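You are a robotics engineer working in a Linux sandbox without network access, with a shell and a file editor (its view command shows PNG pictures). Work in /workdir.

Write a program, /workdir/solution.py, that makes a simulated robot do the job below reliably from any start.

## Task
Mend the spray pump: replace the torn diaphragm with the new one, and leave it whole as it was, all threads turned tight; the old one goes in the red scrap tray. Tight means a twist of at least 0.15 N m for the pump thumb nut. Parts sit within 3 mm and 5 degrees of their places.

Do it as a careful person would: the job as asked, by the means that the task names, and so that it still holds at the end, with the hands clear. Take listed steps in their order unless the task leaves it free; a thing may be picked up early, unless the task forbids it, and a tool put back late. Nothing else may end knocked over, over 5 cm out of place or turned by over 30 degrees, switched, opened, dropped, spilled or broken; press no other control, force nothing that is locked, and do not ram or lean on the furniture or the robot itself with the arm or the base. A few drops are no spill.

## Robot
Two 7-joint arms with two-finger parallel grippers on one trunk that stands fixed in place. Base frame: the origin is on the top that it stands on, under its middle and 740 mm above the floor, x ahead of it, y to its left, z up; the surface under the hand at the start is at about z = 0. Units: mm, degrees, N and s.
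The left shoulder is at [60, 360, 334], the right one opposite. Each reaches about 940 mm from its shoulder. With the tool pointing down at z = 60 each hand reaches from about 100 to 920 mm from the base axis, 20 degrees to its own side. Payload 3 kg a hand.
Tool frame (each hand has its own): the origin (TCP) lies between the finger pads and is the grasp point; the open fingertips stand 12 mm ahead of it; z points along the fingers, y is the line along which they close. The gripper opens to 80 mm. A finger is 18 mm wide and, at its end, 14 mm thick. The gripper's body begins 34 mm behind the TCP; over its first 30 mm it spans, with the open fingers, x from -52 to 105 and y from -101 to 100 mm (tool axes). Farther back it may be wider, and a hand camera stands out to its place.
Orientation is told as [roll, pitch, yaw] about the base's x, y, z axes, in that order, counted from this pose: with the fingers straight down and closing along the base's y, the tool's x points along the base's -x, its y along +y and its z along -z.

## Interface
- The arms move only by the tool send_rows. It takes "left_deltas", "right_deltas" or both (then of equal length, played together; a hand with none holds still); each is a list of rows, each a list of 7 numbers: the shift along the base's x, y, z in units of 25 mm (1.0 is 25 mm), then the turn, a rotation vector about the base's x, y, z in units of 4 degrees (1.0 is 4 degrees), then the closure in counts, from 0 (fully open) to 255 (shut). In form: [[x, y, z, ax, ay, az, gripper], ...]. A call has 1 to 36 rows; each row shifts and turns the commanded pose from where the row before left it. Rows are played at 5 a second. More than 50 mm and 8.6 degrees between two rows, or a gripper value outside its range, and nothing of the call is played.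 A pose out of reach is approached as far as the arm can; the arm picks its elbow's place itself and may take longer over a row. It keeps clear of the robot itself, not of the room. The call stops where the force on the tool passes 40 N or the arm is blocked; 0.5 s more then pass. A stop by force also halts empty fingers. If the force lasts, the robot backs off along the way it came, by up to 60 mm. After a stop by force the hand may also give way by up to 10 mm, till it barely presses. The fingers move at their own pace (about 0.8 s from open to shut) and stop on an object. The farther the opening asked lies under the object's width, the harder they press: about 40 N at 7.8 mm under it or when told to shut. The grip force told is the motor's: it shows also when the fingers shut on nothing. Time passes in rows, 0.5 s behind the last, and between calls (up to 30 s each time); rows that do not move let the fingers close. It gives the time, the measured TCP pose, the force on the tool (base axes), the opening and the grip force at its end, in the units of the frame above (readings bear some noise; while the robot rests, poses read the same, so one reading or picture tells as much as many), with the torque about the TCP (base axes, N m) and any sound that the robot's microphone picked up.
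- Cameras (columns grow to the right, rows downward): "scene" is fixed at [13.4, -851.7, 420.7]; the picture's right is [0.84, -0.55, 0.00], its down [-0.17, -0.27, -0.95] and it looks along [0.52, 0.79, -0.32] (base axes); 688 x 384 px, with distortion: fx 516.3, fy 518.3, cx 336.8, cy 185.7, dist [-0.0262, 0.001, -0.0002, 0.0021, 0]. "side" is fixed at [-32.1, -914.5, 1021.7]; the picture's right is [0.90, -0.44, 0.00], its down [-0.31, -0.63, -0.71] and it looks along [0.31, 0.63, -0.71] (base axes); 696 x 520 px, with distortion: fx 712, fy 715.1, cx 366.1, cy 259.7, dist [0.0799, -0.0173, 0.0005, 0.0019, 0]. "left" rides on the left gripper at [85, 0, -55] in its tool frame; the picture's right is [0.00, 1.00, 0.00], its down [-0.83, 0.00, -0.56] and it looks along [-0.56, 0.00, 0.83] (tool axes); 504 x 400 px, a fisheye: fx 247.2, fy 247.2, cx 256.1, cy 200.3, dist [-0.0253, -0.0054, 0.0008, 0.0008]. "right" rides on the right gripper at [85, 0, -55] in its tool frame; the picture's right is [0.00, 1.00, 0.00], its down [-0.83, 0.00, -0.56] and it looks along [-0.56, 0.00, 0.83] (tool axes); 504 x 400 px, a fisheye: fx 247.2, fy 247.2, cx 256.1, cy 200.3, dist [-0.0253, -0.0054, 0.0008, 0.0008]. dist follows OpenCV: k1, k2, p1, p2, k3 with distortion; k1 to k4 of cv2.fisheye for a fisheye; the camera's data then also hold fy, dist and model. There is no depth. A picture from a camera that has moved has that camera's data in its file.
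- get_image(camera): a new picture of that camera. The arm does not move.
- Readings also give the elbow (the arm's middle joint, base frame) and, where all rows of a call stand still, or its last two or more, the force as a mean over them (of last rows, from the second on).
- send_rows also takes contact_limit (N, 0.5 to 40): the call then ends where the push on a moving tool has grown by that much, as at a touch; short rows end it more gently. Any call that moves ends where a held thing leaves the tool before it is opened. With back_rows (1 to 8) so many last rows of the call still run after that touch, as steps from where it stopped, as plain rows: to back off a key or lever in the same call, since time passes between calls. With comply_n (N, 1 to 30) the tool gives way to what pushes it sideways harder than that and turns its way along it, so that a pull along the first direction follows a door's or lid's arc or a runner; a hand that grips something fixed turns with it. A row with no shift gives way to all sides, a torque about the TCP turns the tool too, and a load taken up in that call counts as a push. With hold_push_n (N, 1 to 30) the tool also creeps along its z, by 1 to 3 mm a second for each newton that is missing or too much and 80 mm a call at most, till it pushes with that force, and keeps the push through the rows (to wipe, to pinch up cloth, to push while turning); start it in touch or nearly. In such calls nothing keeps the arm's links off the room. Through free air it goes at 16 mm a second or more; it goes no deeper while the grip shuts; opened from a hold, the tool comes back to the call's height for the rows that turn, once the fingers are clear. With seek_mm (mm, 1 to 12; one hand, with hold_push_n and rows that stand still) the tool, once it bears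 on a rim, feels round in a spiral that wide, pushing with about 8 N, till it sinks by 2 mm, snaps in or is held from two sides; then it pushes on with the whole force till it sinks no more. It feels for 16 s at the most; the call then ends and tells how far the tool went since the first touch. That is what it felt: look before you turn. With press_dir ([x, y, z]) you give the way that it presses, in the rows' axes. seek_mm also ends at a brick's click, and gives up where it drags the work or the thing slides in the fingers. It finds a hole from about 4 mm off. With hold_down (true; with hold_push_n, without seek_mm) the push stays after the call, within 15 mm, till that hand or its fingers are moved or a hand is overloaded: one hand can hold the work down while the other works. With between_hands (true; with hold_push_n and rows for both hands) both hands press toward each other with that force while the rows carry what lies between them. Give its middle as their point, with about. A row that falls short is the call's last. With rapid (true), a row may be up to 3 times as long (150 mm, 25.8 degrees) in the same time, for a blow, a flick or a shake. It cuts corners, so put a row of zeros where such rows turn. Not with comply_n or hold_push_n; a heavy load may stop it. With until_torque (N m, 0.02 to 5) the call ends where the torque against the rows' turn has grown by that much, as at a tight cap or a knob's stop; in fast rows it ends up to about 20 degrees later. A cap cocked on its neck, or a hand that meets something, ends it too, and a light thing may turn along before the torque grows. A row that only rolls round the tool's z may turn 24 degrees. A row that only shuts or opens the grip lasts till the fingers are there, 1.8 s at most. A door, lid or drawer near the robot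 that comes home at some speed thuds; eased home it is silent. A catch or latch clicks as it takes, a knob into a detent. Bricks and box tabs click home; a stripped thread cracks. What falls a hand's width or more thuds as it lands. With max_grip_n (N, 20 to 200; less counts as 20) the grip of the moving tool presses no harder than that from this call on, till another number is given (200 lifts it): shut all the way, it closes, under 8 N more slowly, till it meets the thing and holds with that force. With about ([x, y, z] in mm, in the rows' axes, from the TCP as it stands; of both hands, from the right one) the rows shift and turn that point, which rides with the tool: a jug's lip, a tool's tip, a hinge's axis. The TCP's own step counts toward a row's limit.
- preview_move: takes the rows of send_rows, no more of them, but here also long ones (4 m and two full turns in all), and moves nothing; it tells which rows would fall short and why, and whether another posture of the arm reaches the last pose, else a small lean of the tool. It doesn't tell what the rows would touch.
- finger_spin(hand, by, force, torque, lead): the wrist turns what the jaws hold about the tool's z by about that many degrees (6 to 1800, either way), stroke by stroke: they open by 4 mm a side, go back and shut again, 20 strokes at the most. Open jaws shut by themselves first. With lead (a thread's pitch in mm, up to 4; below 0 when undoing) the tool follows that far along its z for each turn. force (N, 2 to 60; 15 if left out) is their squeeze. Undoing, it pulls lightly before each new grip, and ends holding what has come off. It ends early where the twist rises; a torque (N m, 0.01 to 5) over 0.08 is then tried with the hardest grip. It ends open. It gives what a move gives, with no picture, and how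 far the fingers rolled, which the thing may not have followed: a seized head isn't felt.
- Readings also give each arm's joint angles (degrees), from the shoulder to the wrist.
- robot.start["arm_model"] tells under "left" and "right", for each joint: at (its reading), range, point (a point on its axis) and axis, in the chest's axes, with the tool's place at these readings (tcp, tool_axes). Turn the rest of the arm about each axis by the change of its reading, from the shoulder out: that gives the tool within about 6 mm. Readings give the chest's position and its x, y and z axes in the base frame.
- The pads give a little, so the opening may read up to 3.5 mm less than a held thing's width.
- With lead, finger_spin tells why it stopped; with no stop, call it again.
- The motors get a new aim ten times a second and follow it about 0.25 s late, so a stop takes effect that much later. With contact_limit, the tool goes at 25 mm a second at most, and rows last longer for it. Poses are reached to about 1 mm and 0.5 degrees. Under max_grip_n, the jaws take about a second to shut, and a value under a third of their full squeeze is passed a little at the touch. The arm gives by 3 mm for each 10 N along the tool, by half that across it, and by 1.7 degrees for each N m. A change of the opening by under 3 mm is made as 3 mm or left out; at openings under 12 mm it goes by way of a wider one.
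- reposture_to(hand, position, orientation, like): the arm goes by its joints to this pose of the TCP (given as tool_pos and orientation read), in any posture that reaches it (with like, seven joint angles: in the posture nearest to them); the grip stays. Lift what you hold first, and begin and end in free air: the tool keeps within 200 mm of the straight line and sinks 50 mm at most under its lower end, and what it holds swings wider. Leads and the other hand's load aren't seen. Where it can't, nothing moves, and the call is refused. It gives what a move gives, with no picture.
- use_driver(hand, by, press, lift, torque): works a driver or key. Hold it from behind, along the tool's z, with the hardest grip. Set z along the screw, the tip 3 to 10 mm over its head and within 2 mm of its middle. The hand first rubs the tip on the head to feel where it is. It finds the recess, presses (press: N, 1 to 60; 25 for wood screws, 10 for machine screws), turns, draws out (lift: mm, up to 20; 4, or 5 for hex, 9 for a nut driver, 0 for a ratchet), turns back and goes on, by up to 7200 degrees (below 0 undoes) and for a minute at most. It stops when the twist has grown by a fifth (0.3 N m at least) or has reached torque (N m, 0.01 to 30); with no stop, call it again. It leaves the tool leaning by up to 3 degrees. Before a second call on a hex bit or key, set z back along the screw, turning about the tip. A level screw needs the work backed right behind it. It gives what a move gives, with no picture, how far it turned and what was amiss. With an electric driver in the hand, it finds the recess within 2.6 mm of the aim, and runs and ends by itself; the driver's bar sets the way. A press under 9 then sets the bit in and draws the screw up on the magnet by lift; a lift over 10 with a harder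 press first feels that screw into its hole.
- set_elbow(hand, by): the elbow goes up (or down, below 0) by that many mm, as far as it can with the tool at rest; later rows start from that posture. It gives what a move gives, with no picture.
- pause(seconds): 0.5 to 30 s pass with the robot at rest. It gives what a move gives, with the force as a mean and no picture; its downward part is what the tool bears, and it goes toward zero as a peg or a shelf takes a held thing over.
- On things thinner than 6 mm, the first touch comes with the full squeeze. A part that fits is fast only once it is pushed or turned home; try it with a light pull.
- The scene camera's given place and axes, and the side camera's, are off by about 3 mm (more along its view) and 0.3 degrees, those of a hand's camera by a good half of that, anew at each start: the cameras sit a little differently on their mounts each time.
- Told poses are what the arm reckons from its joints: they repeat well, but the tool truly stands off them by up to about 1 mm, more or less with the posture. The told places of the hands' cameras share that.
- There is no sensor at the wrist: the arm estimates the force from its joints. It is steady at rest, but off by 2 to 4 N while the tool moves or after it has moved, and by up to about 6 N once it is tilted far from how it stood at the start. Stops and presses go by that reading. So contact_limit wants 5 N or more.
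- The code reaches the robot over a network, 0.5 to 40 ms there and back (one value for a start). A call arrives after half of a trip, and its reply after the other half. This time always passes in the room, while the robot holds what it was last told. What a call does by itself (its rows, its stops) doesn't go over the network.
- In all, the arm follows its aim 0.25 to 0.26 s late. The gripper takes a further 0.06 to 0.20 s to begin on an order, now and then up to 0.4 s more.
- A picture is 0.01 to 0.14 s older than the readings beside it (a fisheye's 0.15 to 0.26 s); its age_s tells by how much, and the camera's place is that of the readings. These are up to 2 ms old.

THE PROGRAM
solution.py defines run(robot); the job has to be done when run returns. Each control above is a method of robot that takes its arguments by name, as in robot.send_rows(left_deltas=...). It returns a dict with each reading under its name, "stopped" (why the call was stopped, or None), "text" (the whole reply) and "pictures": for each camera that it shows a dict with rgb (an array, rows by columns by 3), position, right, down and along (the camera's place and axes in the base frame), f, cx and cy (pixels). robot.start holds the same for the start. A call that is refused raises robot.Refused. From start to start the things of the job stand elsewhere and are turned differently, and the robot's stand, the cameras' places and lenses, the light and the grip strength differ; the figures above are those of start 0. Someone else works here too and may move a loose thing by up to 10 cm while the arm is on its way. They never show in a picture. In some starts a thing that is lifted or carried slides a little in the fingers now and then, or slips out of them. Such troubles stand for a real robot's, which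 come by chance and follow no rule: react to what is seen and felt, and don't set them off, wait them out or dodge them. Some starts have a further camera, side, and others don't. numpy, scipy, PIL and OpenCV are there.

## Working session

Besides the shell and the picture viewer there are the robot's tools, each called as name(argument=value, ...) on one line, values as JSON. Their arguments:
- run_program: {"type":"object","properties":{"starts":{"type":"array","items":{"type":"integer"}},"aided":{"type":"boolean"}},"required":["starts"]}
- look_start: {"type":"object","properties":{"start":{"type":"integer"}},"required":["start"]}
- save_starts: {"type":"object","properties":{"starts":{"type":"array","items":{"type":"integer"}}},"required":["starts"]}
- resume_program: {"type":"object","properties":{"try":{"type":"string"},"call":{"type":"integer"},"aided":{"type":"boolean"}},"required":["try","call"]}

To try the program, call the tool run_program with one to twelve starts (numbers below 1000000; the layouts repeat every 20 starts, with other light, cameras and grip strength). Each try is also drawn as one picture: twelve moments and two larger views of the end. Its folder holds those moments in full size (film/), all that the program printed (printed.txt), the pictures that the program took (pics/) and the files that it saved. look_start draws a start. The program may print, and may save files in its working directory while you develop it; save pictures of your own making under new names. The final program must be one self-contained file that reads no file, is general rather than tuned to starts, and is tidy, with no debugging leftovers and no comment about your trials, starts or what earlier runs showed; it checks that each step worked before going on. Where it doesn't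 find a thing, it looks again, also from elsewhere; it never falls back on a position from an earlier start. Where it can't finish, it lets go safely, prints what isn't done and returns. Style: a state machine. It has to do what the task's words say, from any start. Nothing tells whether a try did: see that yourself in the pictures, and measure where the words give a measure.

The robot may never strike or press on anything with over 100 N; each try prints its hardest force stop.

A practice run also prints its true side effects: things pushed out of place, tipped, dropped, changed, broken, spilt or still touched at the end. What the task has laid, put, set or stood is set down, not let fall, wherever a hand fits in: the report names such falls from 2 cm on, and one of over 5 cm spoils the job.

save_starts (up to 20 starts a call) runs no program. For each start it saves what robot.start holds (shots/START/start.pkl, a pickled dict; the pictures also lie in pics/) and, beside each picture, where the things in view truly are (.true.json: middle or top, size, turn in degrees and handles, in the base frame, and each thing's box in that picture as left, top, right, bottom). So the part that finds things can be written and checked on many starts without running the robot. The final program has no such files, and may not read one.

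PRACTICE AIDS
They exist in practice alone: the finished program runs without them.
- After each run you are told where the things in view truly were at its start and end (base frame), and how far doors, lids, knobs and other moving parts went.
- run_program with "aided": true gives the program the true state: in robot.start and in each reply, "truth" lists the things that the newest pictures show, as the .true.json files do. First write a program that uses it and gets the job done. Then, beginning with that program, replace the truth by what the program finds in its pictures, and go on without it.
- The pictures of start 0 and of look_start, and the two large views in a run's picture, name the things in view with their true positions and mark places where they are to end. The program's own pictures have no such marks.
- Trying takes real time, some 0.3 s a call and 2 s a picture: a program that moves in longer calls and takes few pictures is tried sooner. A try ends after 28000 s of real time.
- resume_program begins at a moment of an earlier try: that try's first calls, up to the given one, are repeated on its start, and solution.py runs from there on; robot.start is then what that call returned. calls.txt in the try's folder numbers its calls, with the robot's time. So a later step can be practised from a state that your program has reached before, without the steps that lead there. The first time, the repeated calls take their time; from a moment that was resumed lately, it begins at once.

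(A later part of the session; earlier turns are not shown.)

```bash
            self.go(shifted(self.hand.tool, UP * 130))
            view = self.look()
            frame, agreeing = find_level(Matcher(TRAY, [view]), ["red"])
            if agreeing < 0.3:
                raise Setback("the tray is not to be seen")
        bench.tray = level(*frame[:2, 3], 0, heading(frame[:3, 0]))

    def thread_on(self, aim):
        """Lower the held part over the studs; aim gives the hand's pose for a height of the part's foot."""
        bench, hand = self.bench, self.hand
        part, top = bench.held, bench.pump[2, 3] + STUD_TOP
        bottom = top - 6 if part in bench.nuts else bench.seat(part)[2, 3]
        for shift in ((0, 0, 0), (0, 0, 0), (1.2, 0, 0), (-1.2, 0, 0), (0, 1.2, 0), (0, -1.2, 0)):
            self.go(aim(top + 6))
            if not self.study_grasp() or angle_between(bench.grasp[:3, 2], -UP) > 8:
                raise Setback("it sits badly in the fingers")
            self.go(shifted(aim(top + 6), shift))
            for force in (6, 12, 20):
                self.touch(shifted(aim(bottom - 2.5), shift), force)
                foot = (hand.measured @ bench.grasp)[2, 3]
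                if foot < bottom + (3.5 if part in bench.nuts else 2):
                    return
                if foot > top - 4:
                    break
            self.touch(shifted(hand.tool, UP * (top + 6 - foot)), 25, 5)
        raise Setback("it does not go onto the studs")

    def at_stud(self, nut, roll, lift=0.0):
        """The hand's pose on a nut's stud, with the wrist rolled from the middle of its range."""
        place = apply(self.bench.pump, (nut.seat[0, 3], 0, NUT_GRIP_HEIGHT + lift))
        return tool_pose(place, self.hand.easy_yaw(place) + roll)

    def reach_nut(self, nut, roll):
        self.hand.jaws(32)
        self.go(self.at_stud(nut, roll, 45))
        if not self.bench.see_seated(nut, [self.look()]):
            raise Setback("it is not on its stud")
        self.close_in(self.at_stud(nut, roll))

    def leave_nut(self, nut):
        self.hand.move(backed(self.hand.tool, 45), 15)
        if not self.bench.see_seated(nut, [self.look()]):
            raise Setback("it is no longer on its stud")

    # ------------------------------------------------------------------ states

    def make_room(self):
        """Lift both hands over everything, and put the right one out of the way."""
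        other = Hand(self.robot, "right")
        other.move(shifted(other.tool, UP * max(0, 420 - other.aim[2])))
        other.move(tool_pose((380, -680, 420), -45))
        self.hand.move(shifted(self.hand.tool, UP * max(0, 380 - self.hand.aim[2])))
        self.hand.move(tool_pose((330, 60, 380), 0))
        return self.survey

    def survey(self):
        """Look over the table, from more and more places, till the pump, the tray and the new diaphragm are found."""
        bench, views = self.bench, []
        bench.pump = None
        for x, y, yaw in LOOKOUTS:
            self.hand.move(tool_pose((x, y, 320), yaw))
            views.append(self.look())
            if len(views) < 2:
                continue
            stands = [level(x, y, 0, heading((x, y)) - 90 + skew)
                      for x in range(350, 900, 25) for y in range(-600, 601, 50) for skew in range(-45, 46, 15)]
            leaflet, agreeing = find_level(Matcher(LEAFLET, views), ["paper"], frames=stands)
            bench.leaflet = leaflet if agreeing > 0.25 else None
            known = bench.things()
            pump, pump_agreeing = find_level(Matcher(PUMP, views, known), ["red"])
            tray, tray_agreeing = find_level(Matcher(TRAY, views, known), ["red"])
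            if pump_agreeing > 0.55 and tray_agreeing > 0.3 and bench.see_level(bench.new, views):
                bench.pump, bench.tray = pump, tray
                for part in bench.parts[:-1]:
                    part.pose = bench.seat(part)
                return self.calibrate
        print("The pump, the tray or the new diaphragm is not to be seen.")
        return self.give_up

    def calibrate(self):
        """Look at the pump from several sides, to learn its exact place and the camera's seat on the hand."""
        bench = self.bench
        views = self.look_from(bench.viewpoints(bench.pump[:3, 3], 140, 5))
        if len(views) < 3:
            raise Setback("too few places to see it from")
        pump, _ = fit_edges(PUMP, bench.pump, views, LEVEL)
        pump, agreeing = fit_edges(PUMP, pump, views, (5, 5, 1, 0.2, 0.2, 3), mount_spread=(3, 3, 3, 0.3, 0.3, 0.3))
        if agreeing < 0.6:
            raise Setback("its pictures do not agree")
        self.mount, self.calibrated = views[0].mount, True
        bench.pump = level(*apply(pump, UP * 70) - UP * 70, heading(pump[:3, 0]))
        for part in bench.parts[:-1]:
            part.pose = bench.seat(part)
        return self.choose

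    def choose(self):
        """Pick the next step from where the parts are."""
        bench = self.bench
        stack = [*bench.nuts, bench.head, bench.valve]
        astray = sorted((part for part in bench.parts if part.place == "astray"),
                        key=lambda part: -apply(part.pose, part.shape.middle)[2])
        steps = [(part, self.find) for part in bench.parts if part.place == "lost"]
        steps += [(part, self.discard if part is bench.torn else self.set_aside) for part in astray]
        if bench.torn.place == "pump":
            steps += [(part, self.unscrew if part in bench.nuts else self.set_aside)
                      for part in stack if part.place == "pump"]
        steps += [(bench.torn, self.discard)] * (bench.torn.place != "tray")
        steps += [(part, self.fit) for part in (bench.new, bench.valve, bench.head) if part.place != "pump"]
        steps += [(nut, self.screw_on) for nut in bench.nuts if nut.place != "pump" or nut.strokes < THREAD_STROKES]
        steps += [(nut, self.tighten) for nut in sorted(bench.nuts, key=lambda nut: nut.firm) if nut.firm < 2]
        self.part, state = steps[0] if steps else (None, self.inspect)
        return state

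    def unscrew(self):
        """Undo a nut stroke by stroke till a light pull lifts it, and stand it on the table."""
        nut, hand = self.part, self.hand
        self.reach_nut(nut, -STROKE / 2)
        for _ in range(2 * THREAD_STROKES):
            self.shut_on(nut, nut.width)
            hand.move(self.at_stud(nut, STROKE / 2, 0.5))
            nut.strokes -= 1
            if nut.strokes < -THREAD_STROKES:
                free = not self.touch(self.at_stud(nut, STROKE / 2, 10), 7)
                if free:
                    nut.pose = shifted(self.bench.seat(nut), UP * 14.5)
                    self.take(nut)
                    self.park()
                    return self.choose
                hand.move(self.at_stud(nut, STROKE / 2, 0.5))
            hand.jaws(32)
            hand.move(self.at_stud(nut, -STROKE / 2))
        raise Setback("it does not come off")

    def set_aside(self):
        """Put a part on the table: off the pump, or from wherever it fell."""
        self.pick(self.part)
        self.park()
        return self.choose

    def discard(self):
        """Lay the torn diaphragm in the tray."""
        bench, part = self.bench, self.part
        self.pick(part)
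        if angle_between(bench.grasp[:3, 2], -UP) > 35:
            self.park()
            return self.choose
        tool = bench.tray_spot(wide(self.width))
        if tool is not None:
            self.go(shifted(tool, UP * 35))
            self.see_tray()
        self.lay(bench.tray_spot, 35)
        self.let_go("tray")
        part.pose = level(*part.pose[:2, 3], TRAY_FLOOR, heading(part.pose[:3, 0]))
        view = self.look()
        frame, agreeing = fit_edges(TRAY, bench.tray, [view], LEVEL)
        if agreeing > 0.3:
            bench.tray = frame
        if not (agreeing > 0.3 and bench.see_unmoved(part, [view]) and bench.in_tray(part)):
            raise Setback("it does not lie in the tray")
        return self.choose

    def fit(self):
        """Put a plate or the new diaphragm on the studs."""
        bench, part = self.bench, self.part
        if not self.pick(part):
            self.park()
            return self.choose

        def aim(foot):
            seat = bench.seat(part)
            seat[2, 3] = foot
            tools = [seat @ level(0, 0, 0, yaw) @ inverse(bench.grasp) for yaw in range(0, 360, part.period)]
            return min(tools, key=self.hand.twist)
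        self.thread_on(aim)
        self.let_go("pump")
        if not bench.see_seated(part, [self.look()]):
            raise Setback("it does not sit on its seat")
        return self.choose

    def screw_on(self):
        """Set a nut on its stud and run it most of the way down."""
        bench, hand, nut = self.bench, self.hand, self.part
        nut.strokes = max(nut.strokes, 0)
        if nut.place == "pump":
            self.reach_nut(nut, STROKE / 2)
        elif not self.pick(nut):
            self.park()
            return self.choose
        else:
            nut.strokes = nut.firm = 0
            stud = level(*bench.seat(nut)[:2, 3])

            def aim(foot):
                tool = level(0, 0, 0, hand.easy_yaw(stud[:3, 3]) + STROKE / 2) @ bench.righted(bench.grasp, 0)
                return shifted(tool, stud[:3, 3] + UP * foot - (tool @ bench.grasp)[:3, 3])
            self.thread_on(aim)
            start = hand.tool
            if fingers(21).lowest(start) > bench.seat(bench.head)[2, 3] + 21.5:
                for angle in np.linspace(0, STROKE, 5)[1:]:
                    hand.move(stud @ level(0, 0, -0.9 * angle / STROKE, -angle) @ inverse(stud) @ start)
                nut.strokes = 1
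            nut.pose, nut.place, bench.held = shifted(bench.seat(nut), UP * 5), "pump", None
            hand.jaws(32)
            hand.move(self.at_stud(nut, hand.aim[6] - hand.easy_yaw(stud[:3, 3]), 0.5))
        while nut.strokes < THREAD_STROKES:
            hand.move(self.at_stud(nut, STROKE / 2, 0.5))
            self.shut_on(nut, nut.width)
            hand.move(self.at_stud(nut, -STROKE / 2, -0.1))
            nut.strokes += 1
            hand.jaws(32)
        self.leave_nut(nut)
        return self.choose

    def tighten(self):
        """Turn a nut till its twist holds at once, without the nut going any farther."""
        nut, hand = self.part, self.hand
        self.reach_nut(nut, STROKE / 2)
        for _ in range(6):
            rolled, stopped = hand.spin(by=900, force=30, torque=TIGHT_TORQUE)
            if "nothing" in stopped:
                break
            hand.move(tool_pose(hand.aim[:3], hand.easy_yaw(hand.aim) + STROKE / 2, hand.aim[3:6]))
            hand.move(self.at_stud(nut, STROKE / 2))
            if rolled < 40 and ("twist" in stopped or "too hard" in stopped):
                self.leave_nut(nut)
                if (inverse(self.bench.seat(nut)) @ nut.pose)[2, 3] > 2.5:
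                    break
                nut.firm += 1
                return self.choose
        raise Setback("it does not turn tight on its seat")

    def inspect(self):
        """See from two sides that the pump is whole, and take the hand away."""
        bench = self.bench
        views = self.look_from(bench.viewpoints(bench.pump[:3, 3], 140, 2))
        for self.part in (bench.head, *bench.nuts):
            if not bench.see_seated(self.part, views):
                raise Setback("it is not in its place")
        self.go(tool_pose(bench.pump[:3, 3] + UP * 300, self.hand.easy_yaw(bench.pump[:3, 3])))
        print("The pump is mended and the torn diaphragm lies in the tray.")
        return None

    def find(self):
        """Look for a lost part round where it last was, then over the whole table."""
        bench, part = self.bench, self.part
        self.hand.jaws(80)
        spot = part.pose
        for attempt in range(4):
            views = self.look_from(bench.viewpoints(spot[:3, 3], 150, 3 if attempt == 0 else 5))
            for other in bench.parts:
                if other.place == "table" and gap(other.pose, spot) < 130 and not bench.see_unmoved(other, views):
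                    other.place = "lost"
            if views and bench.see_anyhow(part, views):
                if gap(part.pose, spot) < 70 or attempt == 3:
                    return self.choose
            elif not bench.see_anyhow(part, self.look_from([tool_pose((x, y, 320), yaw) for x, y, yaw in LOOKOUTS])):
                break
            spot, part.place = part.pose, "lost"
        raise Setback("it is not to be seen")

    def regroup(self):
        """After a setback: put down what is held, back away, and doubt where the part is."""
        bench, hand = self.bench, self.hand
        if bench.held and self.stuck:
            self.let_go("lost")
        elif bench.held:
            self.stuck = True
            if self.touch(shifted(hand.tool, UP * 40), 18, 5):
                self.let_go("lost")
            else:
                self.park()
        else:
            hand.jaws(min(80, max(hand.opening + 10, wide(self.width))))
            hand.try_move(shifted(hand.tool, UP * max(0, 130 - hand.aim[2])), 5, contact_limit=20)
            if self.part:
                self.part.place = "lost"
        self.stuck = False
        return self.choose if self.calibrated else self.survey

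    def give_up(self):
        """Let go, lift the hand clear and tell what is left to do."""
        bench, hand = self.bench, self.hand
        try:
            if bench.held:
                self.touch(shifted(hand.tool, -UP * hand.aim[2]), 6, 5)
        except Setback as trouble:
            print(trouble)
        hand.jaws(min(80, hand.opening + 14))
        hand.try_move(shifted(hand.tool, UP * max(0, 250 - hand.aim[2])), 10, contact_limit=20)
        left = ["the torn diaphragm is not in the tray"] * (bench.torn.place != "tray")
        left += [f"the {part.name} is not on the pump" for part in bench.parts
                 if part is not bench.torn and part.place != "pump"]
        left += ["a thumb nut has not been turned tight" for nut in bench.nuts if not nut.firm]
        print("Not done: " + "; ".join(left or ["the last check of the pump failed"]) + ".")
        return None


def run(robot):
    Mender(robot).run()
E
python3 - <<'E'
s=open('f_job.py').read()
s=s.replace("        self.setbacks = 0\n","        self.width, self.setbacks = 0.0, 0\n        self.calibrated = self.stuck = False\n")
open('f_job.py','w').write(s)
E
cat > z_hooks.py <<'E'


# ======== development hooks (not part of the final program)
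import pickle, time
np.set_printoptions(precision=1, suppress=True, linewidth=220)
LOG = open('log.txt', 'w')
DEV = dict(n=0, state='', m=None, carry=0)
def log(*a):
    print('%7.1f' % DEV['m'].hand.reading['t'], *a, file=LOG, flush=True)
_print = print
def six(T): return np.r_[T[:3, 3], Rotation.from_matrix(T[:3, :3]).as_rotvec(degrees=True)]
def brief(T): return 'None' if T is None else '%s yaw %.1f tilt %.1f' % (T[:3, 3], heading(T[:3, 0]), tilt(T))
def hook(cls, name, after=None, before=None):
    f = getattr(cls, name)
    def g(self, *a, **k):
        if before: before(self, *a, **k)
        r = f(self, *a, **k)
        if after: after(r, self, *a, **k)
        return r
    g.__name__ = name
    setattr(cls, name, g)
def _init(r, m, robot): DEV['m'] = m
hook(Mender, '__init__', _init)
for _n in 'survey calibrate unscrew set_aside discard fit screw_on tighten inspect find regroup give_up'.split():
    def _b(m, n=_n):
        DEV['state'] = n
        e = __import__('sys').exc_info()[1]
        log('==', n, m.part.name if m.part else '', m.part.place if m.part else '')
    hook(Mender, _n, before=_b)
def _si(r, e, *a):
    if DEV['m']: log('!! SETBACK', *a)
class Setback(Exception):
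    def __init__(self, *a):
        super().__init__(*a); _si(None, self, *a)
def _look(v, m):
    DEV['n'] += 1
    b = m.bench
    pickle.dump(dict(pic=v.lens, tool=v.tool, opening=m.hand.opening, balance=v.balance, mount=v.mount, pump=b.pump, tray=b.tray, leaflet=b.leaflet,
                     parts=[(p.place, p.pose) for p in b.parts], grasp=b.grasp, held=b.parts.index(b.held) if b.held else None, truth=m.hand.reading.get('truth')),
                open('%03d_%s.pkl' % (DEV['n'], DEV['state']), 'wb'))
hook(Mender, 'look', _look)
_fe = fit_edges
def fit_edges(*a, **k):
    r = _fe(*a, **k); DEV['ag'] = r[1]; return r
_bf = best_fit
def best_fit(*a, **k):
    r = _bf(*a, **k); DEV['ag'] = r[1]; DEV['fit'] = r[0]; return r
for _n in 'see_seated see_unmoved see_level see_anyhow'.split():
    hook(Bench, _n, lambda r, b, p, v, n=_n: log('  #%d' % DEV['n'], n, p.name, bool(r), 'ag %.2f' % DEV.get('ag', -1), p.place,
         brief(p.pose) if n != 'see_seated' else six(inverse(b.seat(p)) @ DEV['fit'])))
hook(Mender, 'study_grasp', lambda r, m: log('  #%d grasp' % DEV['n'], r, 'ag %.2f' % DEV['ag'], m.bench.grasp[:3, 3], 'up', m.bench.grasp[:3, 2] * 57.3, 'yaw %.1f' % heading(-m.bench.grasp[:3, 0]), 'op', m.hand.opening))
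hook(Mender, 'survey', lambda r, m: log('  pump', brief(m.bench.pump), 'tray', brief(m.bench.tray), 'leaf', brief(m.bench.leaflet)))
hook(Mender, 'calibrate', lambda r, m: log('  pump', brief(m.bench.pump), 'ag %.2f' % DEV['ag'], 'mount', m.mount[:3, 3]))
hook(Mender, 'touch', lambda r, m, tool, force, step=2: log('  touch', force, r, m.hand.measured[:3, 3], 'short %.1f' % np.linalg.norm(m.hand.measured[:3, 3] - tool[:3, 3]), 'F', m.hand.reading['left_ft_force']))
hook(Mender, 'see_tray', lambda r, m: log('  #%d tray' % DEV['n'], brief(m.bench.tray), 'ag %.2f' % DEV['ag']))
hook(Hand, 'spin', lambda r, h, **k: log('  spin', r))
hook(Hand, 'send', lambda r, h, *a, **k: r and 'as much as was asked' not in r and log('  !! stop', r[:150], h.measured[:3, 3]))
hook(Bench, 'any_grip', lambda r, b, p: log('  any_grip', None if r[0] is None else (b.hand.numbers(r[0]), r[1], 'slant', b.set_down(p, inverse(r[0]) @ p.pose, wide(r[1]))[1])))
hook(Bench, 'parking', lambda r, b, o: log('  parking', None if r is None else b.hand.numbers(r)))
hook(Bench, 'tray_spot', lambda r, b, o: log('  tray_spot', None if r is None else b.hand.numbers(r)))
E
cat > build.sh <<'E'
#!/bin/bash
# build.sh [final | extra hook files]
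cd /workdir/src
if [ "$1" = final ]; then cat [a-y]_*.py > ../solution.py; else cat [a-y]_*.py z_hooks.py "$@" > ../solution.py; fi
python3 -c "import ast;ast.parse(open('/workdir/solution.py').read())" && wc -l ../solution.py
E
chmod +x build.sh; ./build.sh; python3 -m pyflakes ../solution.py 2>&1 | head
cat > t5.py <<'E'
from dev import *
import json,time
class Fake:
    class Refused(Exception): pass
    def __init__(s,st): s.start=st
    def preview_move(s,**k): return dict(text='every row is in reach')
ims=[]
for n in range(20):
    T={}
    for f in glob.glob('/workdir/shots/%d/pics/*.true.json'%n):
        d=json.load(open(f));d=d if isinstance(d,list) else d.get('things',d)
        for t in d: T.setdefault(t['name'],t)
    g=lambda k:level(*T[k].get('centre',T[k].get('top'))[:2],0,T[k]['yaw'])
    h=Hand(Fake(pickle.load(open('/workdir/shots/%d/start.pkl'%n,'rb'))),'left');b=Bench(h)
    b.pump,b.tray,b.leaflet=g('valve plate'),g('red scrap tray'),g('pump leaflet');b.new.pose,b.new.place=g('new diaphragm'),'table'
    for p in b.parts[:-1]: p.pose=b.seat(p)
    h.aim=h.numbers(tool_pose(b.pump[:3,3]+UP*150,-90));t0=time.time();out=[len(b.viewpoints(b.pump[:3,3],140,5))]
    for p in b.parts[:5]:
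        tool=b.usual_grip(p) if p not in b.nuts else tool_pose(apply(p.pose,p.hold),0)
        if tool is None: out.append('NOGRIP '+p.name);tool=tool_pose(apply(p.pose,p.hold),-90)
        b.held,b.grasp,p.place=p,inverse(tool)@p.pose,'hand'
        goal=b.parking(wide(p.width)) if p is not b.torn else b.tray_spot(wide(p.width))
        if goal is None: out.append('NONE');continue
        p.pose,p.place,b.held=goal@b.grasp,'table' if p is not b.torn else 'tray',None
    out.append(h.numbers(goal)[3:6].round())
    out+=[''.join('y' if b.usual_grip(p) is not None else 'N' for p in (b.new,b.valve,b.head,*b.nuts))]
    if b.usual_grip(b.new) is None: r=b.any_grip(b.new);out.append(None if r[0] is None else h.numbers(r[0]).round())
    print(n,out,'%.1fs'%(time.time()-t0))
    im=np.full((300,470,3),200,np.uint8)
    for sh,F in [(STAND,np.eye(4))]+b.things():
        for pr in sh.solids:
            q=apply(F,pr.corners());cv2.fillConvexPoly(im,cv2.convexHull(np.c_[235-q[:,1]/2.1,300-q[:,0]/2.1].astype(np.int32)),dict(red=(0,0,255),black=(30,30,30),white=(255,255,255),blue=(255,100,0),brown=(0,70,120),paper=(180,230,230)).get(pr.colour,(130,110,100)))
    cv2.putText(im,str(n),(5,20),0,0.7,(0,0,0));ims.append(im)
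sheet(ims,4)
E
python3 t5.py
```

```text
nut on t 333.0 [330.5, -62.0, 91.3] [0.0, 0.1, 17.7] F [1.9, 0.3, 0.0] Tz 0.07 op 20.7 gf 41.1
nut on t 458.9 [330.0, -138.3, 89.6] [-0.1, -0.1, 13.7] F [0.5, 1.2, 1.2] Tz 0.25 op 19.7 gf 41.1
nut on t 345.9 [330.1, -61.7, 90.8] [0.1, 0.0, 17.4] F [-0.3, 0.8, 3.4] Tz 0.07 op 21.0 gf 27.1
nut on t 445.4 [330.3, -138.0, 89.0] [0.3, -0.2, 13.8] F [-0.2, -0.3, 5.2] Tz 0.13 op 20.1 gf 22.6
1626 ../solution.py
python3.13: No module named pyflakes
0 [5, array([ 0., -0.,  0.]), 'yyyyy'] 2.1s
1 [5, array([ 0., -0.,  0.]), 'yyyyy'] 2.1s
2 [5, array([ 0., -0.,  0.]), 'yyyyy'] 2.1s
3 [5, array([10., 15., -0.]), 'yyyyy'] 2.9s
4 [5, array([ 0., -0.,  0.]), 'yyyyy'] 2.3s
5 [5, array([ 0., -0.,  0.]), 'yyyyy'] 2.2s
6 [5, array([ 0., -0.,  0.]), 'yyyyy'] 2.3s
7 [5, array([ 7., 17., -0.]), 'yyyyy'] 3.0s
8 [5, array([ 0., -0.,  0.]), 'Nyyyy', array([ 247., -438.,   19.,  -13.,    7.,    0., -120.])] 2.6s
9 [5, array([ 7., 17., -0.]), 'yyyyy'] 3.1s
10 [5, array([ 0., -0.,  0.]), 'yyyyy'] 2.0s
11 [5, array([10., 15., -0.]), 'yyyyy'] 2.3s
12 [5, array([ 7., 17., -0.]), 'Nyyyy', array([ 206., -278.,   19.,   -4.,    4.,    0., -135.])] 3.1s
13 [5, array([ 0., -0.,  0.]), 'Nyyyy', array([ 166., -234.,   19.,   -9.,    5.,    0., -120.])] 2.4s
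14 [5, array([ 7., 17., -0.]), 'yyyyy'] 3.4s
15 [5, array([ 7., 17., -0.]), 'yyyyy'] 2.8s
16 [5, array([ 0., -0.,  0.]), 'yyyyy'] 1.9s
17 [5, array([ 0., -0.,  0.]), 'yyyyy'] 2.3s
18 [5, array([ 7., 17., -0.]), 'yyyyy'] 2.9s
19 [5, array([ 1., 12., -0.]), 'yyyyy'] 1.9s
```

View /workdir/v/m.png

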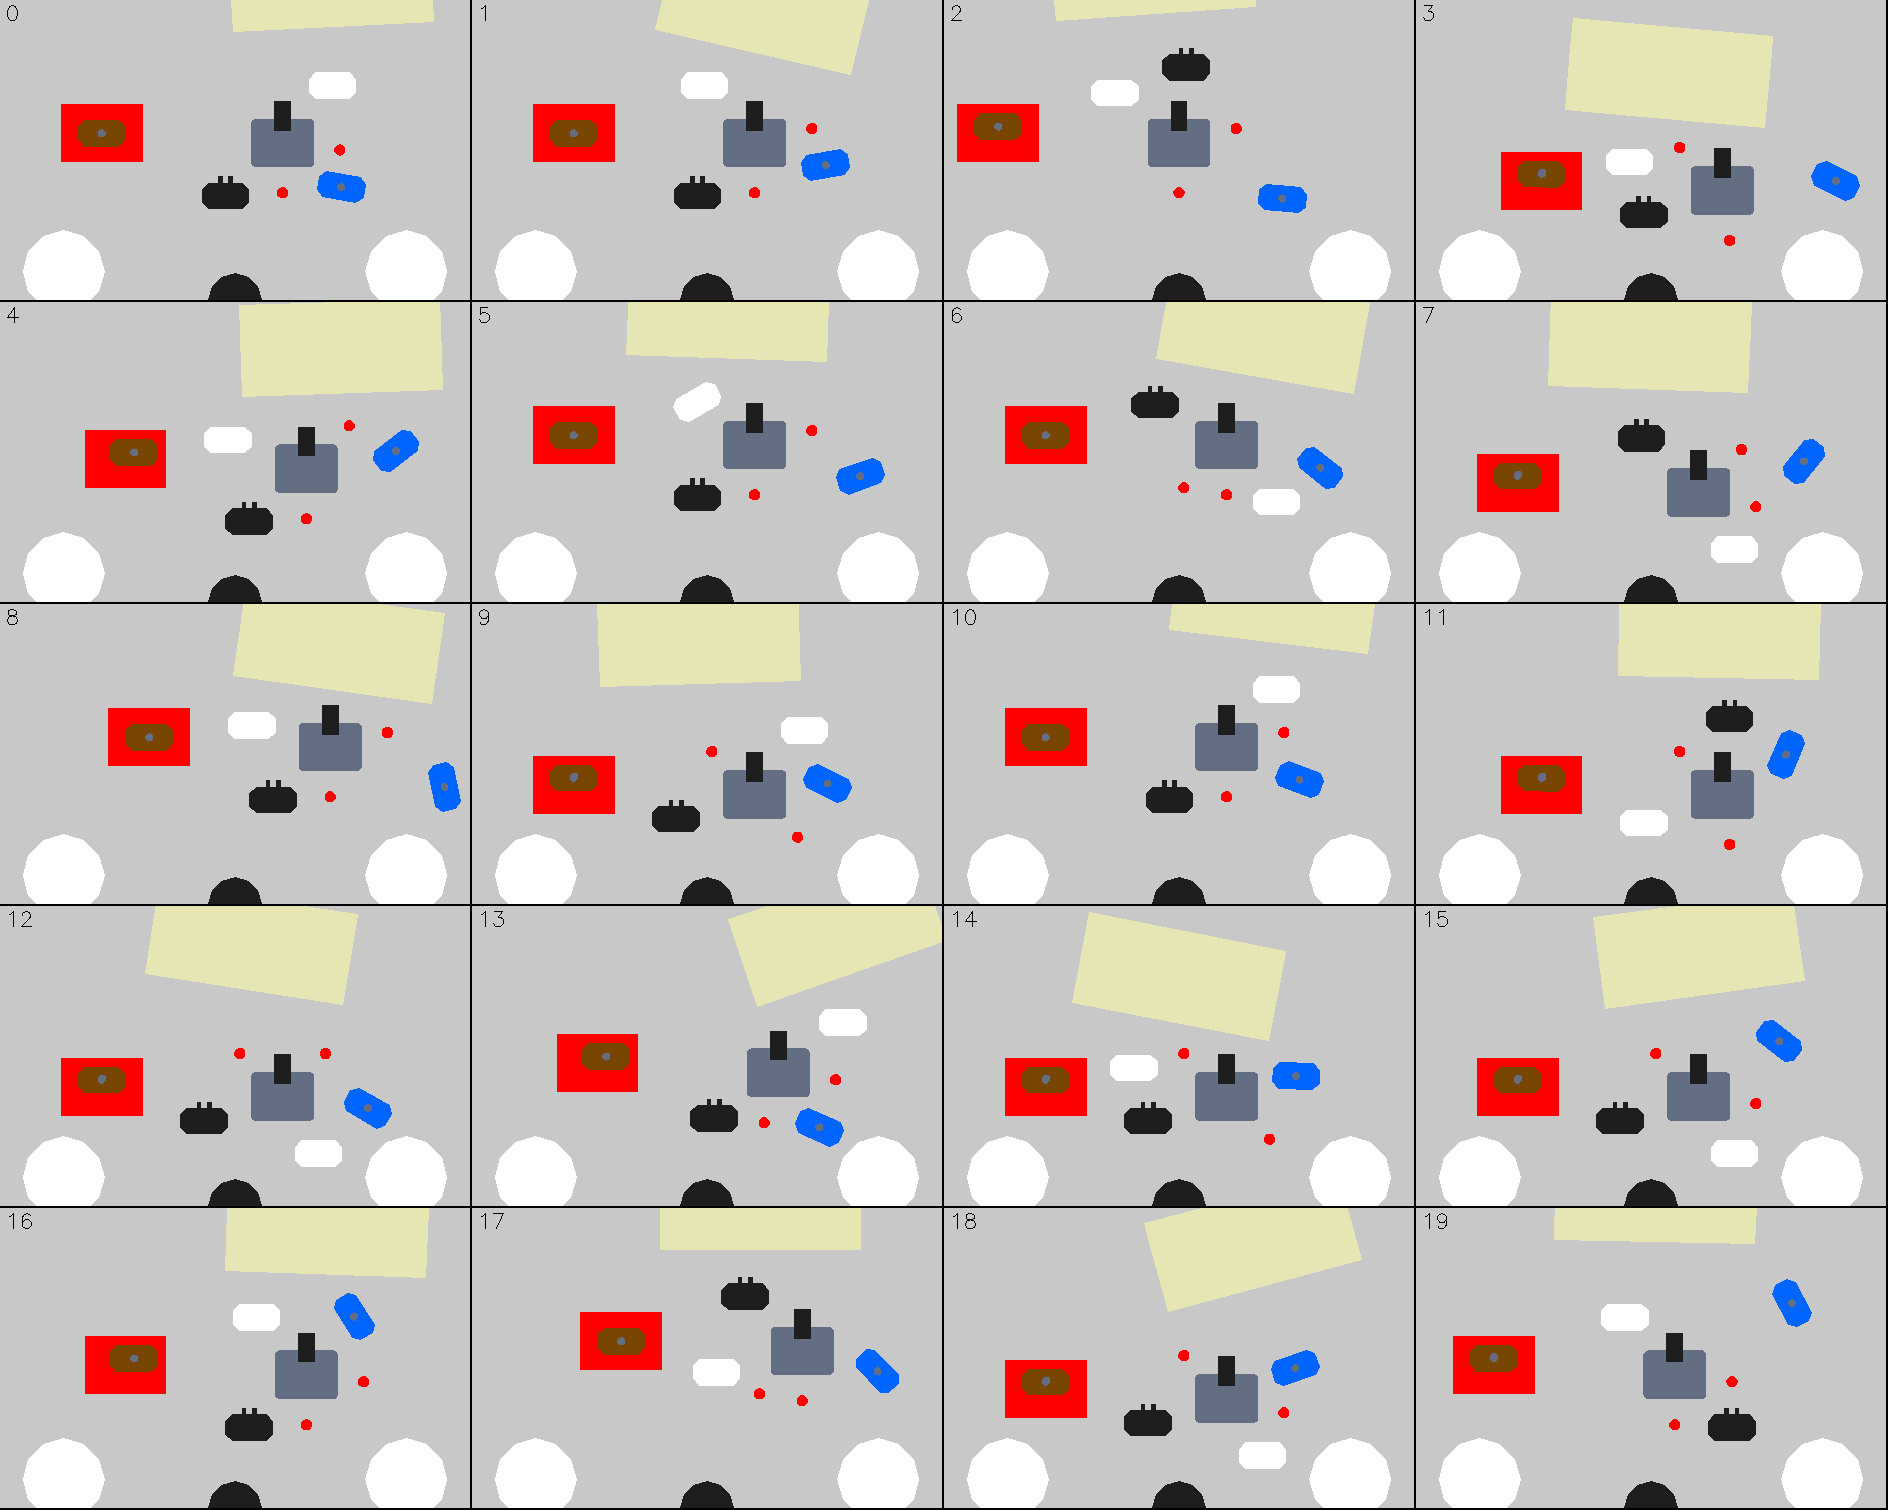

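```bash
cd /workdir; ls; cat build.sh; wc -l src/*; cat src/a_geometry.py src/b_shapes.py
```

```text
aided1.py
aided2.py
cols.py
crop.py
geo.py
lib.py
mont.py
pics
runs
shots
solution.py
src
start0
t0.py
t1.py
t2.py
v
  261 src/a_geometry.py
   62 src/b_shapes.py
    5 src/build.sh
  341 src/c_vision.py
  144 src/d_hand.py
   25 src/dev.py
    0 src/dims.json
   63 src/dims.py
  292 src/e_bench.py
  466 src/f_job.py
   11 src/t1.py
   17 src/t2.py
   23 src/t3.py
    9 src/t4.py
   34 src/t5.py
   60 src/z_hooks.py
   31 src/zz_shapes_param.py
 1844 total
"""Mend the spray pump: take it apart, swap the diaphragm, put it together and tighten its nuts.

Units are mm, degrees, N and s. A pose is a 4 x 4 matrix in the base frame. A part's own frame has
its origin under its middle, x along the pump's arrow and z up.
"""
import re
from functools import cache, cached_property
from itertools import islice

import cv2
import numpy as np
from scipy.spatial.transform import Rotation

UP = np.array([0.0, 0.0, 1.0])


# ---------------------------------------------------------------------------- poses

def turn(rotvec):
    return Rotation.from_rotvec(rotvec, degrees=True).as_matrix()


def pose(place=(0, 0, 0), rotation=np.eye(3)):
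    result = np.eye(4)
    result[:3, :3], result[:3, 3] = rotation, place
    return result


def level(x, y, z=0.0, yaw=0.0):
    return pose((x, y, z), turn(UP * yaw))


def apply(frame, points):
    return np.asarray(points, float) @ frame[:3, :3].T + frame[:3, 3]


def inverse(frame):
    return pose(-frame[:3, :3].T @ frame[:3, 3], frame[:3, :3].T)


def shifted(frame, shift):
    return pose(frame[:3, 3] + shift, frame[:3, :3])


def nudged(frame, six, pivot=(0, 0, 0)):
    """The pose shifted by six[:3] and turned by six[3:] about pivot, all in its own axes."""
    rotation = turn(six[3:])
    return frame @ pose(six[:3] + pivot - rotation @ pivot, rotation)


def unit(vectors):
    return vectors / np.maximum(np.linalg.norm(vectors, axis=-1, keepdims=True), 1e-9)


def wrap(angle, half=180.0):
    return (angle + half) % (2 * half) - half


def heading(vector):
    return np.degrees(np.arctan2(vector[1], vector[0]))


def angle_between(a, b):
    return np.degrees(np.arctan2(np.linalg.norm(np.cross(a, b)), np.dot(a, b)))


def tilt(frame):
    return angle_between(frame[:3, 2], UP)


def swing(start, end):
    """The rotation vector of the shortest turn from one direction to another."""
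    return unit(np.cross(start, end)) * angle_between(start, end)


def gap(a, b):
    """The distance between two poses as seen from above."""
    return np.linalg.norm(a[:2, 3] - b[:2, 3])


# ---------------------------------------------------------------------------- shapes

def circle(radius, x=0.0, y=0.0, sides=20):
    angles = np.arange(sides) * 2 * np.pi / sides
    return np.c_[x + radius * np.cos(angles), y + radius * np.sin(angles)]


def rectangle(x0, x1, y0, y1):
    return np.array([[x0, y0], [x1, y0], [x1, y1], [x0, y1]], float)


def rounded(length, width, radius, steps=4):
    """A rectangle with round corners; with one step they are cut straight."""
    corners = []
    for k, (sx, sy) in enumerate(((1, 1), (-1, 1), (-1, -1), (1, -1))):
        angles = (k + np.arange(steps + 1) / steps) * np.pi / 2
        corners.append(np.c_[sx * (length / 2 - radius) + radius * np.cos(angles),
                             sy * (width / 2 - radius) + radius * np.sin(angles)])
    return np.vstack(corners)


class Prism:
    """A convex outline raised from low to high. Without height it is a mark on a face that looks up (or down)."""

    def __init__(self, colour, outline, low, high=None, frame=np.eye(4), facing=1, sharp=True):
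        self.colour, self.outline, self.frame = colour, np.asarray(outline, float), frame
        self.low, self.high = low, low if high is None else high
        self.solid, self.facing, self.sharp = high is not None, facing, sharp
        sides = np.roll(self.outline, -1, 0) - self.outline
        self.lengths = np.linalg.norm(sides, axis=1)
        self.along = np.c_[unit(sides), np.zeros(len(sides))]
        self.outward = np.cross(self.along, UP)
        self.offsets = (self.outward[:, :2] * self.outline).sum(1)

    def moved(self, frame):
        return Prism(self.colour, self.outline, self.low, self.high if self.solid else None,
                     frame @ self.frame, self.facing, self.sharp)

    @cached_property
    def planes(self):
        normals = np.vstack([self.outward, UP, -UP]) @ self.frame[:3, :3].T
        return normals, np.r_[self.offsets, self.high, -self.low] + normals @ self.frame[:3, 3]

    def corners(self):
        return apply(self.frame, [(x, y, z) for x, y in self.outline for z in (self.low, self.high)])

    def distance(self, points):
        normals, offsets = self.planes
        return (points @ normals.T - offsets).max(-1)

    def blocks(self, points, rays):
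        """Whether it stands between each point and that point plus its ray."""
        normals, offsets = self.planes
        room, rate = offsets - 0.15 - points @ normals.T, rays @ normals.T
        reach = room / np.where(np.abs(rate) < 1e-9, 1e-9, rate)
        enter = np.where(rate <= -1e-9, reach, 0).max(-1)
        leave = np.where(rate > -1e-9, reach, 1).min(-1)
        return np.maximum(enter, 0) < np.minimum(leave, 1)

    def rim(self, step):
        """Evenly spaced points of the outline, and the side that each lies on."""
        ends = np.cumsum(self.lengths)
        count = max(12, round(ends[-1] / step))
        way = (np.arange(count) + 0.5) * ends[-1] / count
        side = np.searchsorted(ends, way)
        return self.outline[side] + self.along[side, :2] * (way - ends[side] + self.lengths[side])[:, None], side

    def levels(self, step):
        count = max(1, round((self.high - self.low) / step))
        return self.low + (np.arange(count) + 0.5) * (self.high - self.low) / count

    def skin(self, step):
        """Rows of point, normal and area that cover its faces."""
        low, high = self.outline.min(0), self.outline.max(0)
        counts = np.maximum(3, np.round((high - low) / step)).astype(int)
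        cell = (high - low) / counts
        grid = low + (np.indices(counts).reshape(2, -1).T + 0.5) * cell
        grid = grid[(grid @ self.outward[:, :2].T <= self.offsets).all(1)]
        faces = ((self.high, 1), (self.low, -1)) if self.solid else ((self.low, self.facing),)
        rows = [(*xy, z, 0, 0, way, cell.prod()) for z, way in faces for xy in grid]
        if self.solid:
            points, side = self.rim(step)
            levels = self.levels(step)
            area = self.lengths.sum() * (self.high - self.low) / len(points) / len(levels)
            rows += [(*xy, z, *self.outward[k], area) for z in levels for xy, k in zip(points, side)]
        rows = np.array(rows)
        return np.c_[apply(self.frame, rows[:, :3]), rows[:, 3:6] @ self.frame[:3, :3].T, rows[:, 6]]

    def edges(self, step):
        """Rows of point, tangent and the normals of the two faces that meet there."""
        points, side = self.rim(step)
        faces = ((self.high, 1), (self.low, -1)) if self.solid else ((self.low, self.facing),)
        rows = [((*xy, z), self.along[k], UP * way, self.outward[k])
                for z, way in faces for xy, k in zip(points, side)]
        if self.solid:
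            rows += [((*xy, z), UP, self.outward[k - 1], self.outward[k])
                     for z in self.levels(step) for k, xy in enumerate(self.outline)]
        rows = np.array(rows) @ self.frame[:3, :3].T
        rows[:, 0] += self.frame[:3, 3]
        return rows


def directions(count):
    """Directions spread evenly over the sphere."""
    z = 1 - (2 * np.arange(count) + 1) / count
    angles = np.arange(count) * np.pi * (3 - np.sqrt(5))
    return np.c_[np.sqrt(1 - z * z) * np.cos(angles), np.sqrt(1 - z * z) * np.sin(angles), z]


SIGHTS = directions(150)


class Shape:
    """A thing made of prisms; step is the spacing of the points that stand for its faces."""

    def __init__(self, prisms, step=6.0):
        self.prisms, self.step = list(prisms), step
        self.solids = [prism for prism in self.prisms if prism.solid]
        self.corners = np.vstack([prism.corners() for prism in self.solids])
        self.low, self.high = self.corners.min(0), self.corners.max(0)
        self.middle = (self.low + self.high) / 2
        self.radius = np.linalg.norm(self.corners - self.middle, axis=1).max()

    def at(self, frame):
        return [prism.moved(frame) for prism in self.prisms]

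    def distance(self, points):
        return np.min([prism.distance(points) for prism in self.solids], 0)

    def hides(self, points, rays):
        return np.any([prism.blocks(points, rays) for prism in self.solids], 0)

    def lowest(self, frame):
        return apply(frame, self.corners)[:, 2].min()

    @cached_property
    def wire(self):
        """Points along the edges of its solids."""
        return np.vstack([self.corners, *(prism.edges(self.step)[:, 0] for prism in self.solids)])

    @cached_property
    def skin(self):
        """Surface points, their colours, and the area that each shows toward every one of SIGHTS."""
        marks = [prism for prism in self.prisms if not prism.solid]
        rows, colours = [], []
        for prism in self.prisms:
            own = prism.skin(self.step)
            keep = self.distance(own[:, :3] + 0.3 * own[:, 3:6]) > 0
            for mark in marks if prism.solid else ():
                keep &= mark.distance(own[:, :3]) > 0.01
            rows.append(own[keep])
            colours += [prism.colour] * keep.sum()
        rows = np.vstack(rows)
        points = rows[:, :3]
        shown = np.maximum(SIGHTS @ rows[:, 3:6].T, 0) * rows[:, 6]
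        for areas, sight in zip(shown, SIGHTS):
            areas[self.hides(points, np.broadcast_to(sight * 1000, points.shape))] = 0
        return points, np.array(colours), shown.astype(np.float32)

    @cached_property
    def edges(self):
        """Edge points as in Prism.edges, their colours, and whether each belongs to a mark."""
        parts = [(prism, prism.edges(min(self.step / 2, 2.5))) for prism in self.prisms if prism.sharp]
        return (np.vstack([rows for _, rows in parts]),
                np.concatenate([[prism.colour] * len(rows) for prism, rows in parts]),
                np.concatenate([[not prism.solid] * len(rows) for prism, rows in parts]))


def clearance(shape, frame, things, enough=50.0):
    """The least room between a shape and some (shape, pose) pairs; more than enough is not told."""
    least = enough
    for other, place in things:
        relative = inverse(place) @ frame
        if np.linalg.norm(apply(relative, shape.middle) - other.middle) < shape.radius + other.radius + least:
            for solids, points in ((other, apply(relative, shape.wire)), (shape, apply(inverse(relative), other.wire))):
                near = np.maximum(solids.low - points, points - solids.high).max(1) < max(least, 0)
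                if near.any():
                    least = min(least, solids.distance(points[near]).min())
            if least <= -5:
                break
    return least


# ---------------------------------------------------------------------------- the things of the job

STUDS = (-38.0, 38.0)
STUD_TOP = 73.0
OUTLINE = rounded(98, 54, 13.1, 1)
SIDEWAYS = pose(rotation=turn((-90, 0, 0)))
LENGTHWAYS = pose(rotation=np.array([[0, 0, 1], [1, 0, 0], [0, 1, 0]]))


def bores(radius, places, top):
    return [Prism("hole", circle(radius, x), z, facing=way) for x in places for z, way in ((top, 1), (0, -1))]


def diaphragm(colour):
    return Shape([Prism(colour, OUTLINE, 0, 3), Prism("metal", circle(7.3), 3, 13), *bores(3.1, STUDS, 3)])


NEW, TORN = diaphragm("blue"), diaphragm("brown")
NUT = Shape([Prism("red", circle(6.2), 0, 17.5), Prism("red", circle(10.75, sides=24), 17.5, 27),
             *bores(2.6, [0], 27)], step=3)
VALVE = Shape([Prism("white", OUTLINE, 0, 12), *bores(3.1, STUDS, 12), *bores(9.4, [0], 12),
               *(Prism(colour, circle(6.7, x, y), 12) for colour, x in (("orange", -21), ("green", 21))
                 for y in (-11, 11))])
HEAD = Shape([Prism("black", OUTLINE, 0, 6), Prism("black", rounded(45, 48, 7), 6, 20, sharp=False),
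              Prism("red", [(-6.2, -8.3), (10.4, 0), (-6.2, 8.3)], 20), *bores(3.1, STUDS, 6),
              *(Prism("black", circle(3.7, x, -13, 12), 20, 39.8, SIDEWAYS) for x in (-11, 11))])
BODY = Shape([Prism("slate", rounded(129.6, 99.6, 8.5), 0, 5), Prism("metal", OUTLINE, 5, 42, sharp=False),
              Prism("black", circle(16.5, 0, -22.2), 27, 87.5, SIDEWAYS),
              *(Prism("metal", circle(2.5, x, 0, 8), 42, STUD_TOP, sharp=False) for x in STUDS),
              *(Prism("metal", circle(5, x, y, 6), 5, 9, sharp=False) for x in (-54, 54) for y in (-39, 39))], step=8)
TRAY = Shape([Prism("red", rounded(170, 120, 12), 0, 22)], step=12)
TRAY_FLOOR = 4.0
TRAY_WALLS = Shape([Prism("red", rectangle(-85, 85, -60, 60), 0, TRAY_FLOOR),
                    *(Prism("red", rectangle(x, x + 7, -60, 60), 0, 22) for x in (-85, 78)),
                    *(Prism("red", rectangle(-85, 85, y, y + 7), 0, 22) for y in (-60, 53))], step=8)
LEAFLET = Shape([Prism("paper", [(-96, 0), (96, 0), (36, 265)], -210, 210, LENGTHWAYS)], step=20)
PUMP = Shape([*BODY.prisms, *VALVE.at(level(0, 0, 45)), *HEAD.at(level(0, 0, 57)),
              *(prism for x in STUDS for prism in NUT.at(level(x, 0, 63)))], step=7)


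# ---------------------------------------------------------------------------- the robot's own shapes

DOWN = np.diag([-1.0, 1.0, -1.0])
STAND = Shape([Prism("black", circle(55, sides=12), 0, 600),
               *(Prism("white", circle(85, 60, y, 12), 0, 330) for y in (-360, 360))], step=20)
KNUCKLE = Shape([Prism("white", circle(66, sides=12), -62, 62)], step=20)
PALM = Shape([Prism("white", rectangle(-24, 24, -102, 102), -106, -34),
              Prism("black", rectangle(20, 108, -20, 20), -100, -46),
              Prism("black", rectangle(-53, -20, -18, 18), -86, -42),
              Prism("white", circle(92, sides=12), -147, -106),
              Prism("white", circle(48, sides=12), -270, -147)], step=12)


@cache
def fingers(opening):
    """Both fingers at an opening in whole millimetres, in the tool frame."""
    pad, link = [(0, -5), (15, -5), (14, 12.5), (0, 12.5)], [(7, -5), (11, -35), (28, -35), (27, -20), (15, -5)]
    frames = [pose((0, side * opening / 2, 0), np.array([[0, side, 0], [0, 0, 1], [side, 0, 0]]).T) for side in (1, -1)]
    return Shape([Prism("black", outline, -half, half, frame)
                  for frame in frames for outline, half in ((pad, 9), (link, 10.5))], step=3)cat: build.sh: No such file or directory
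```

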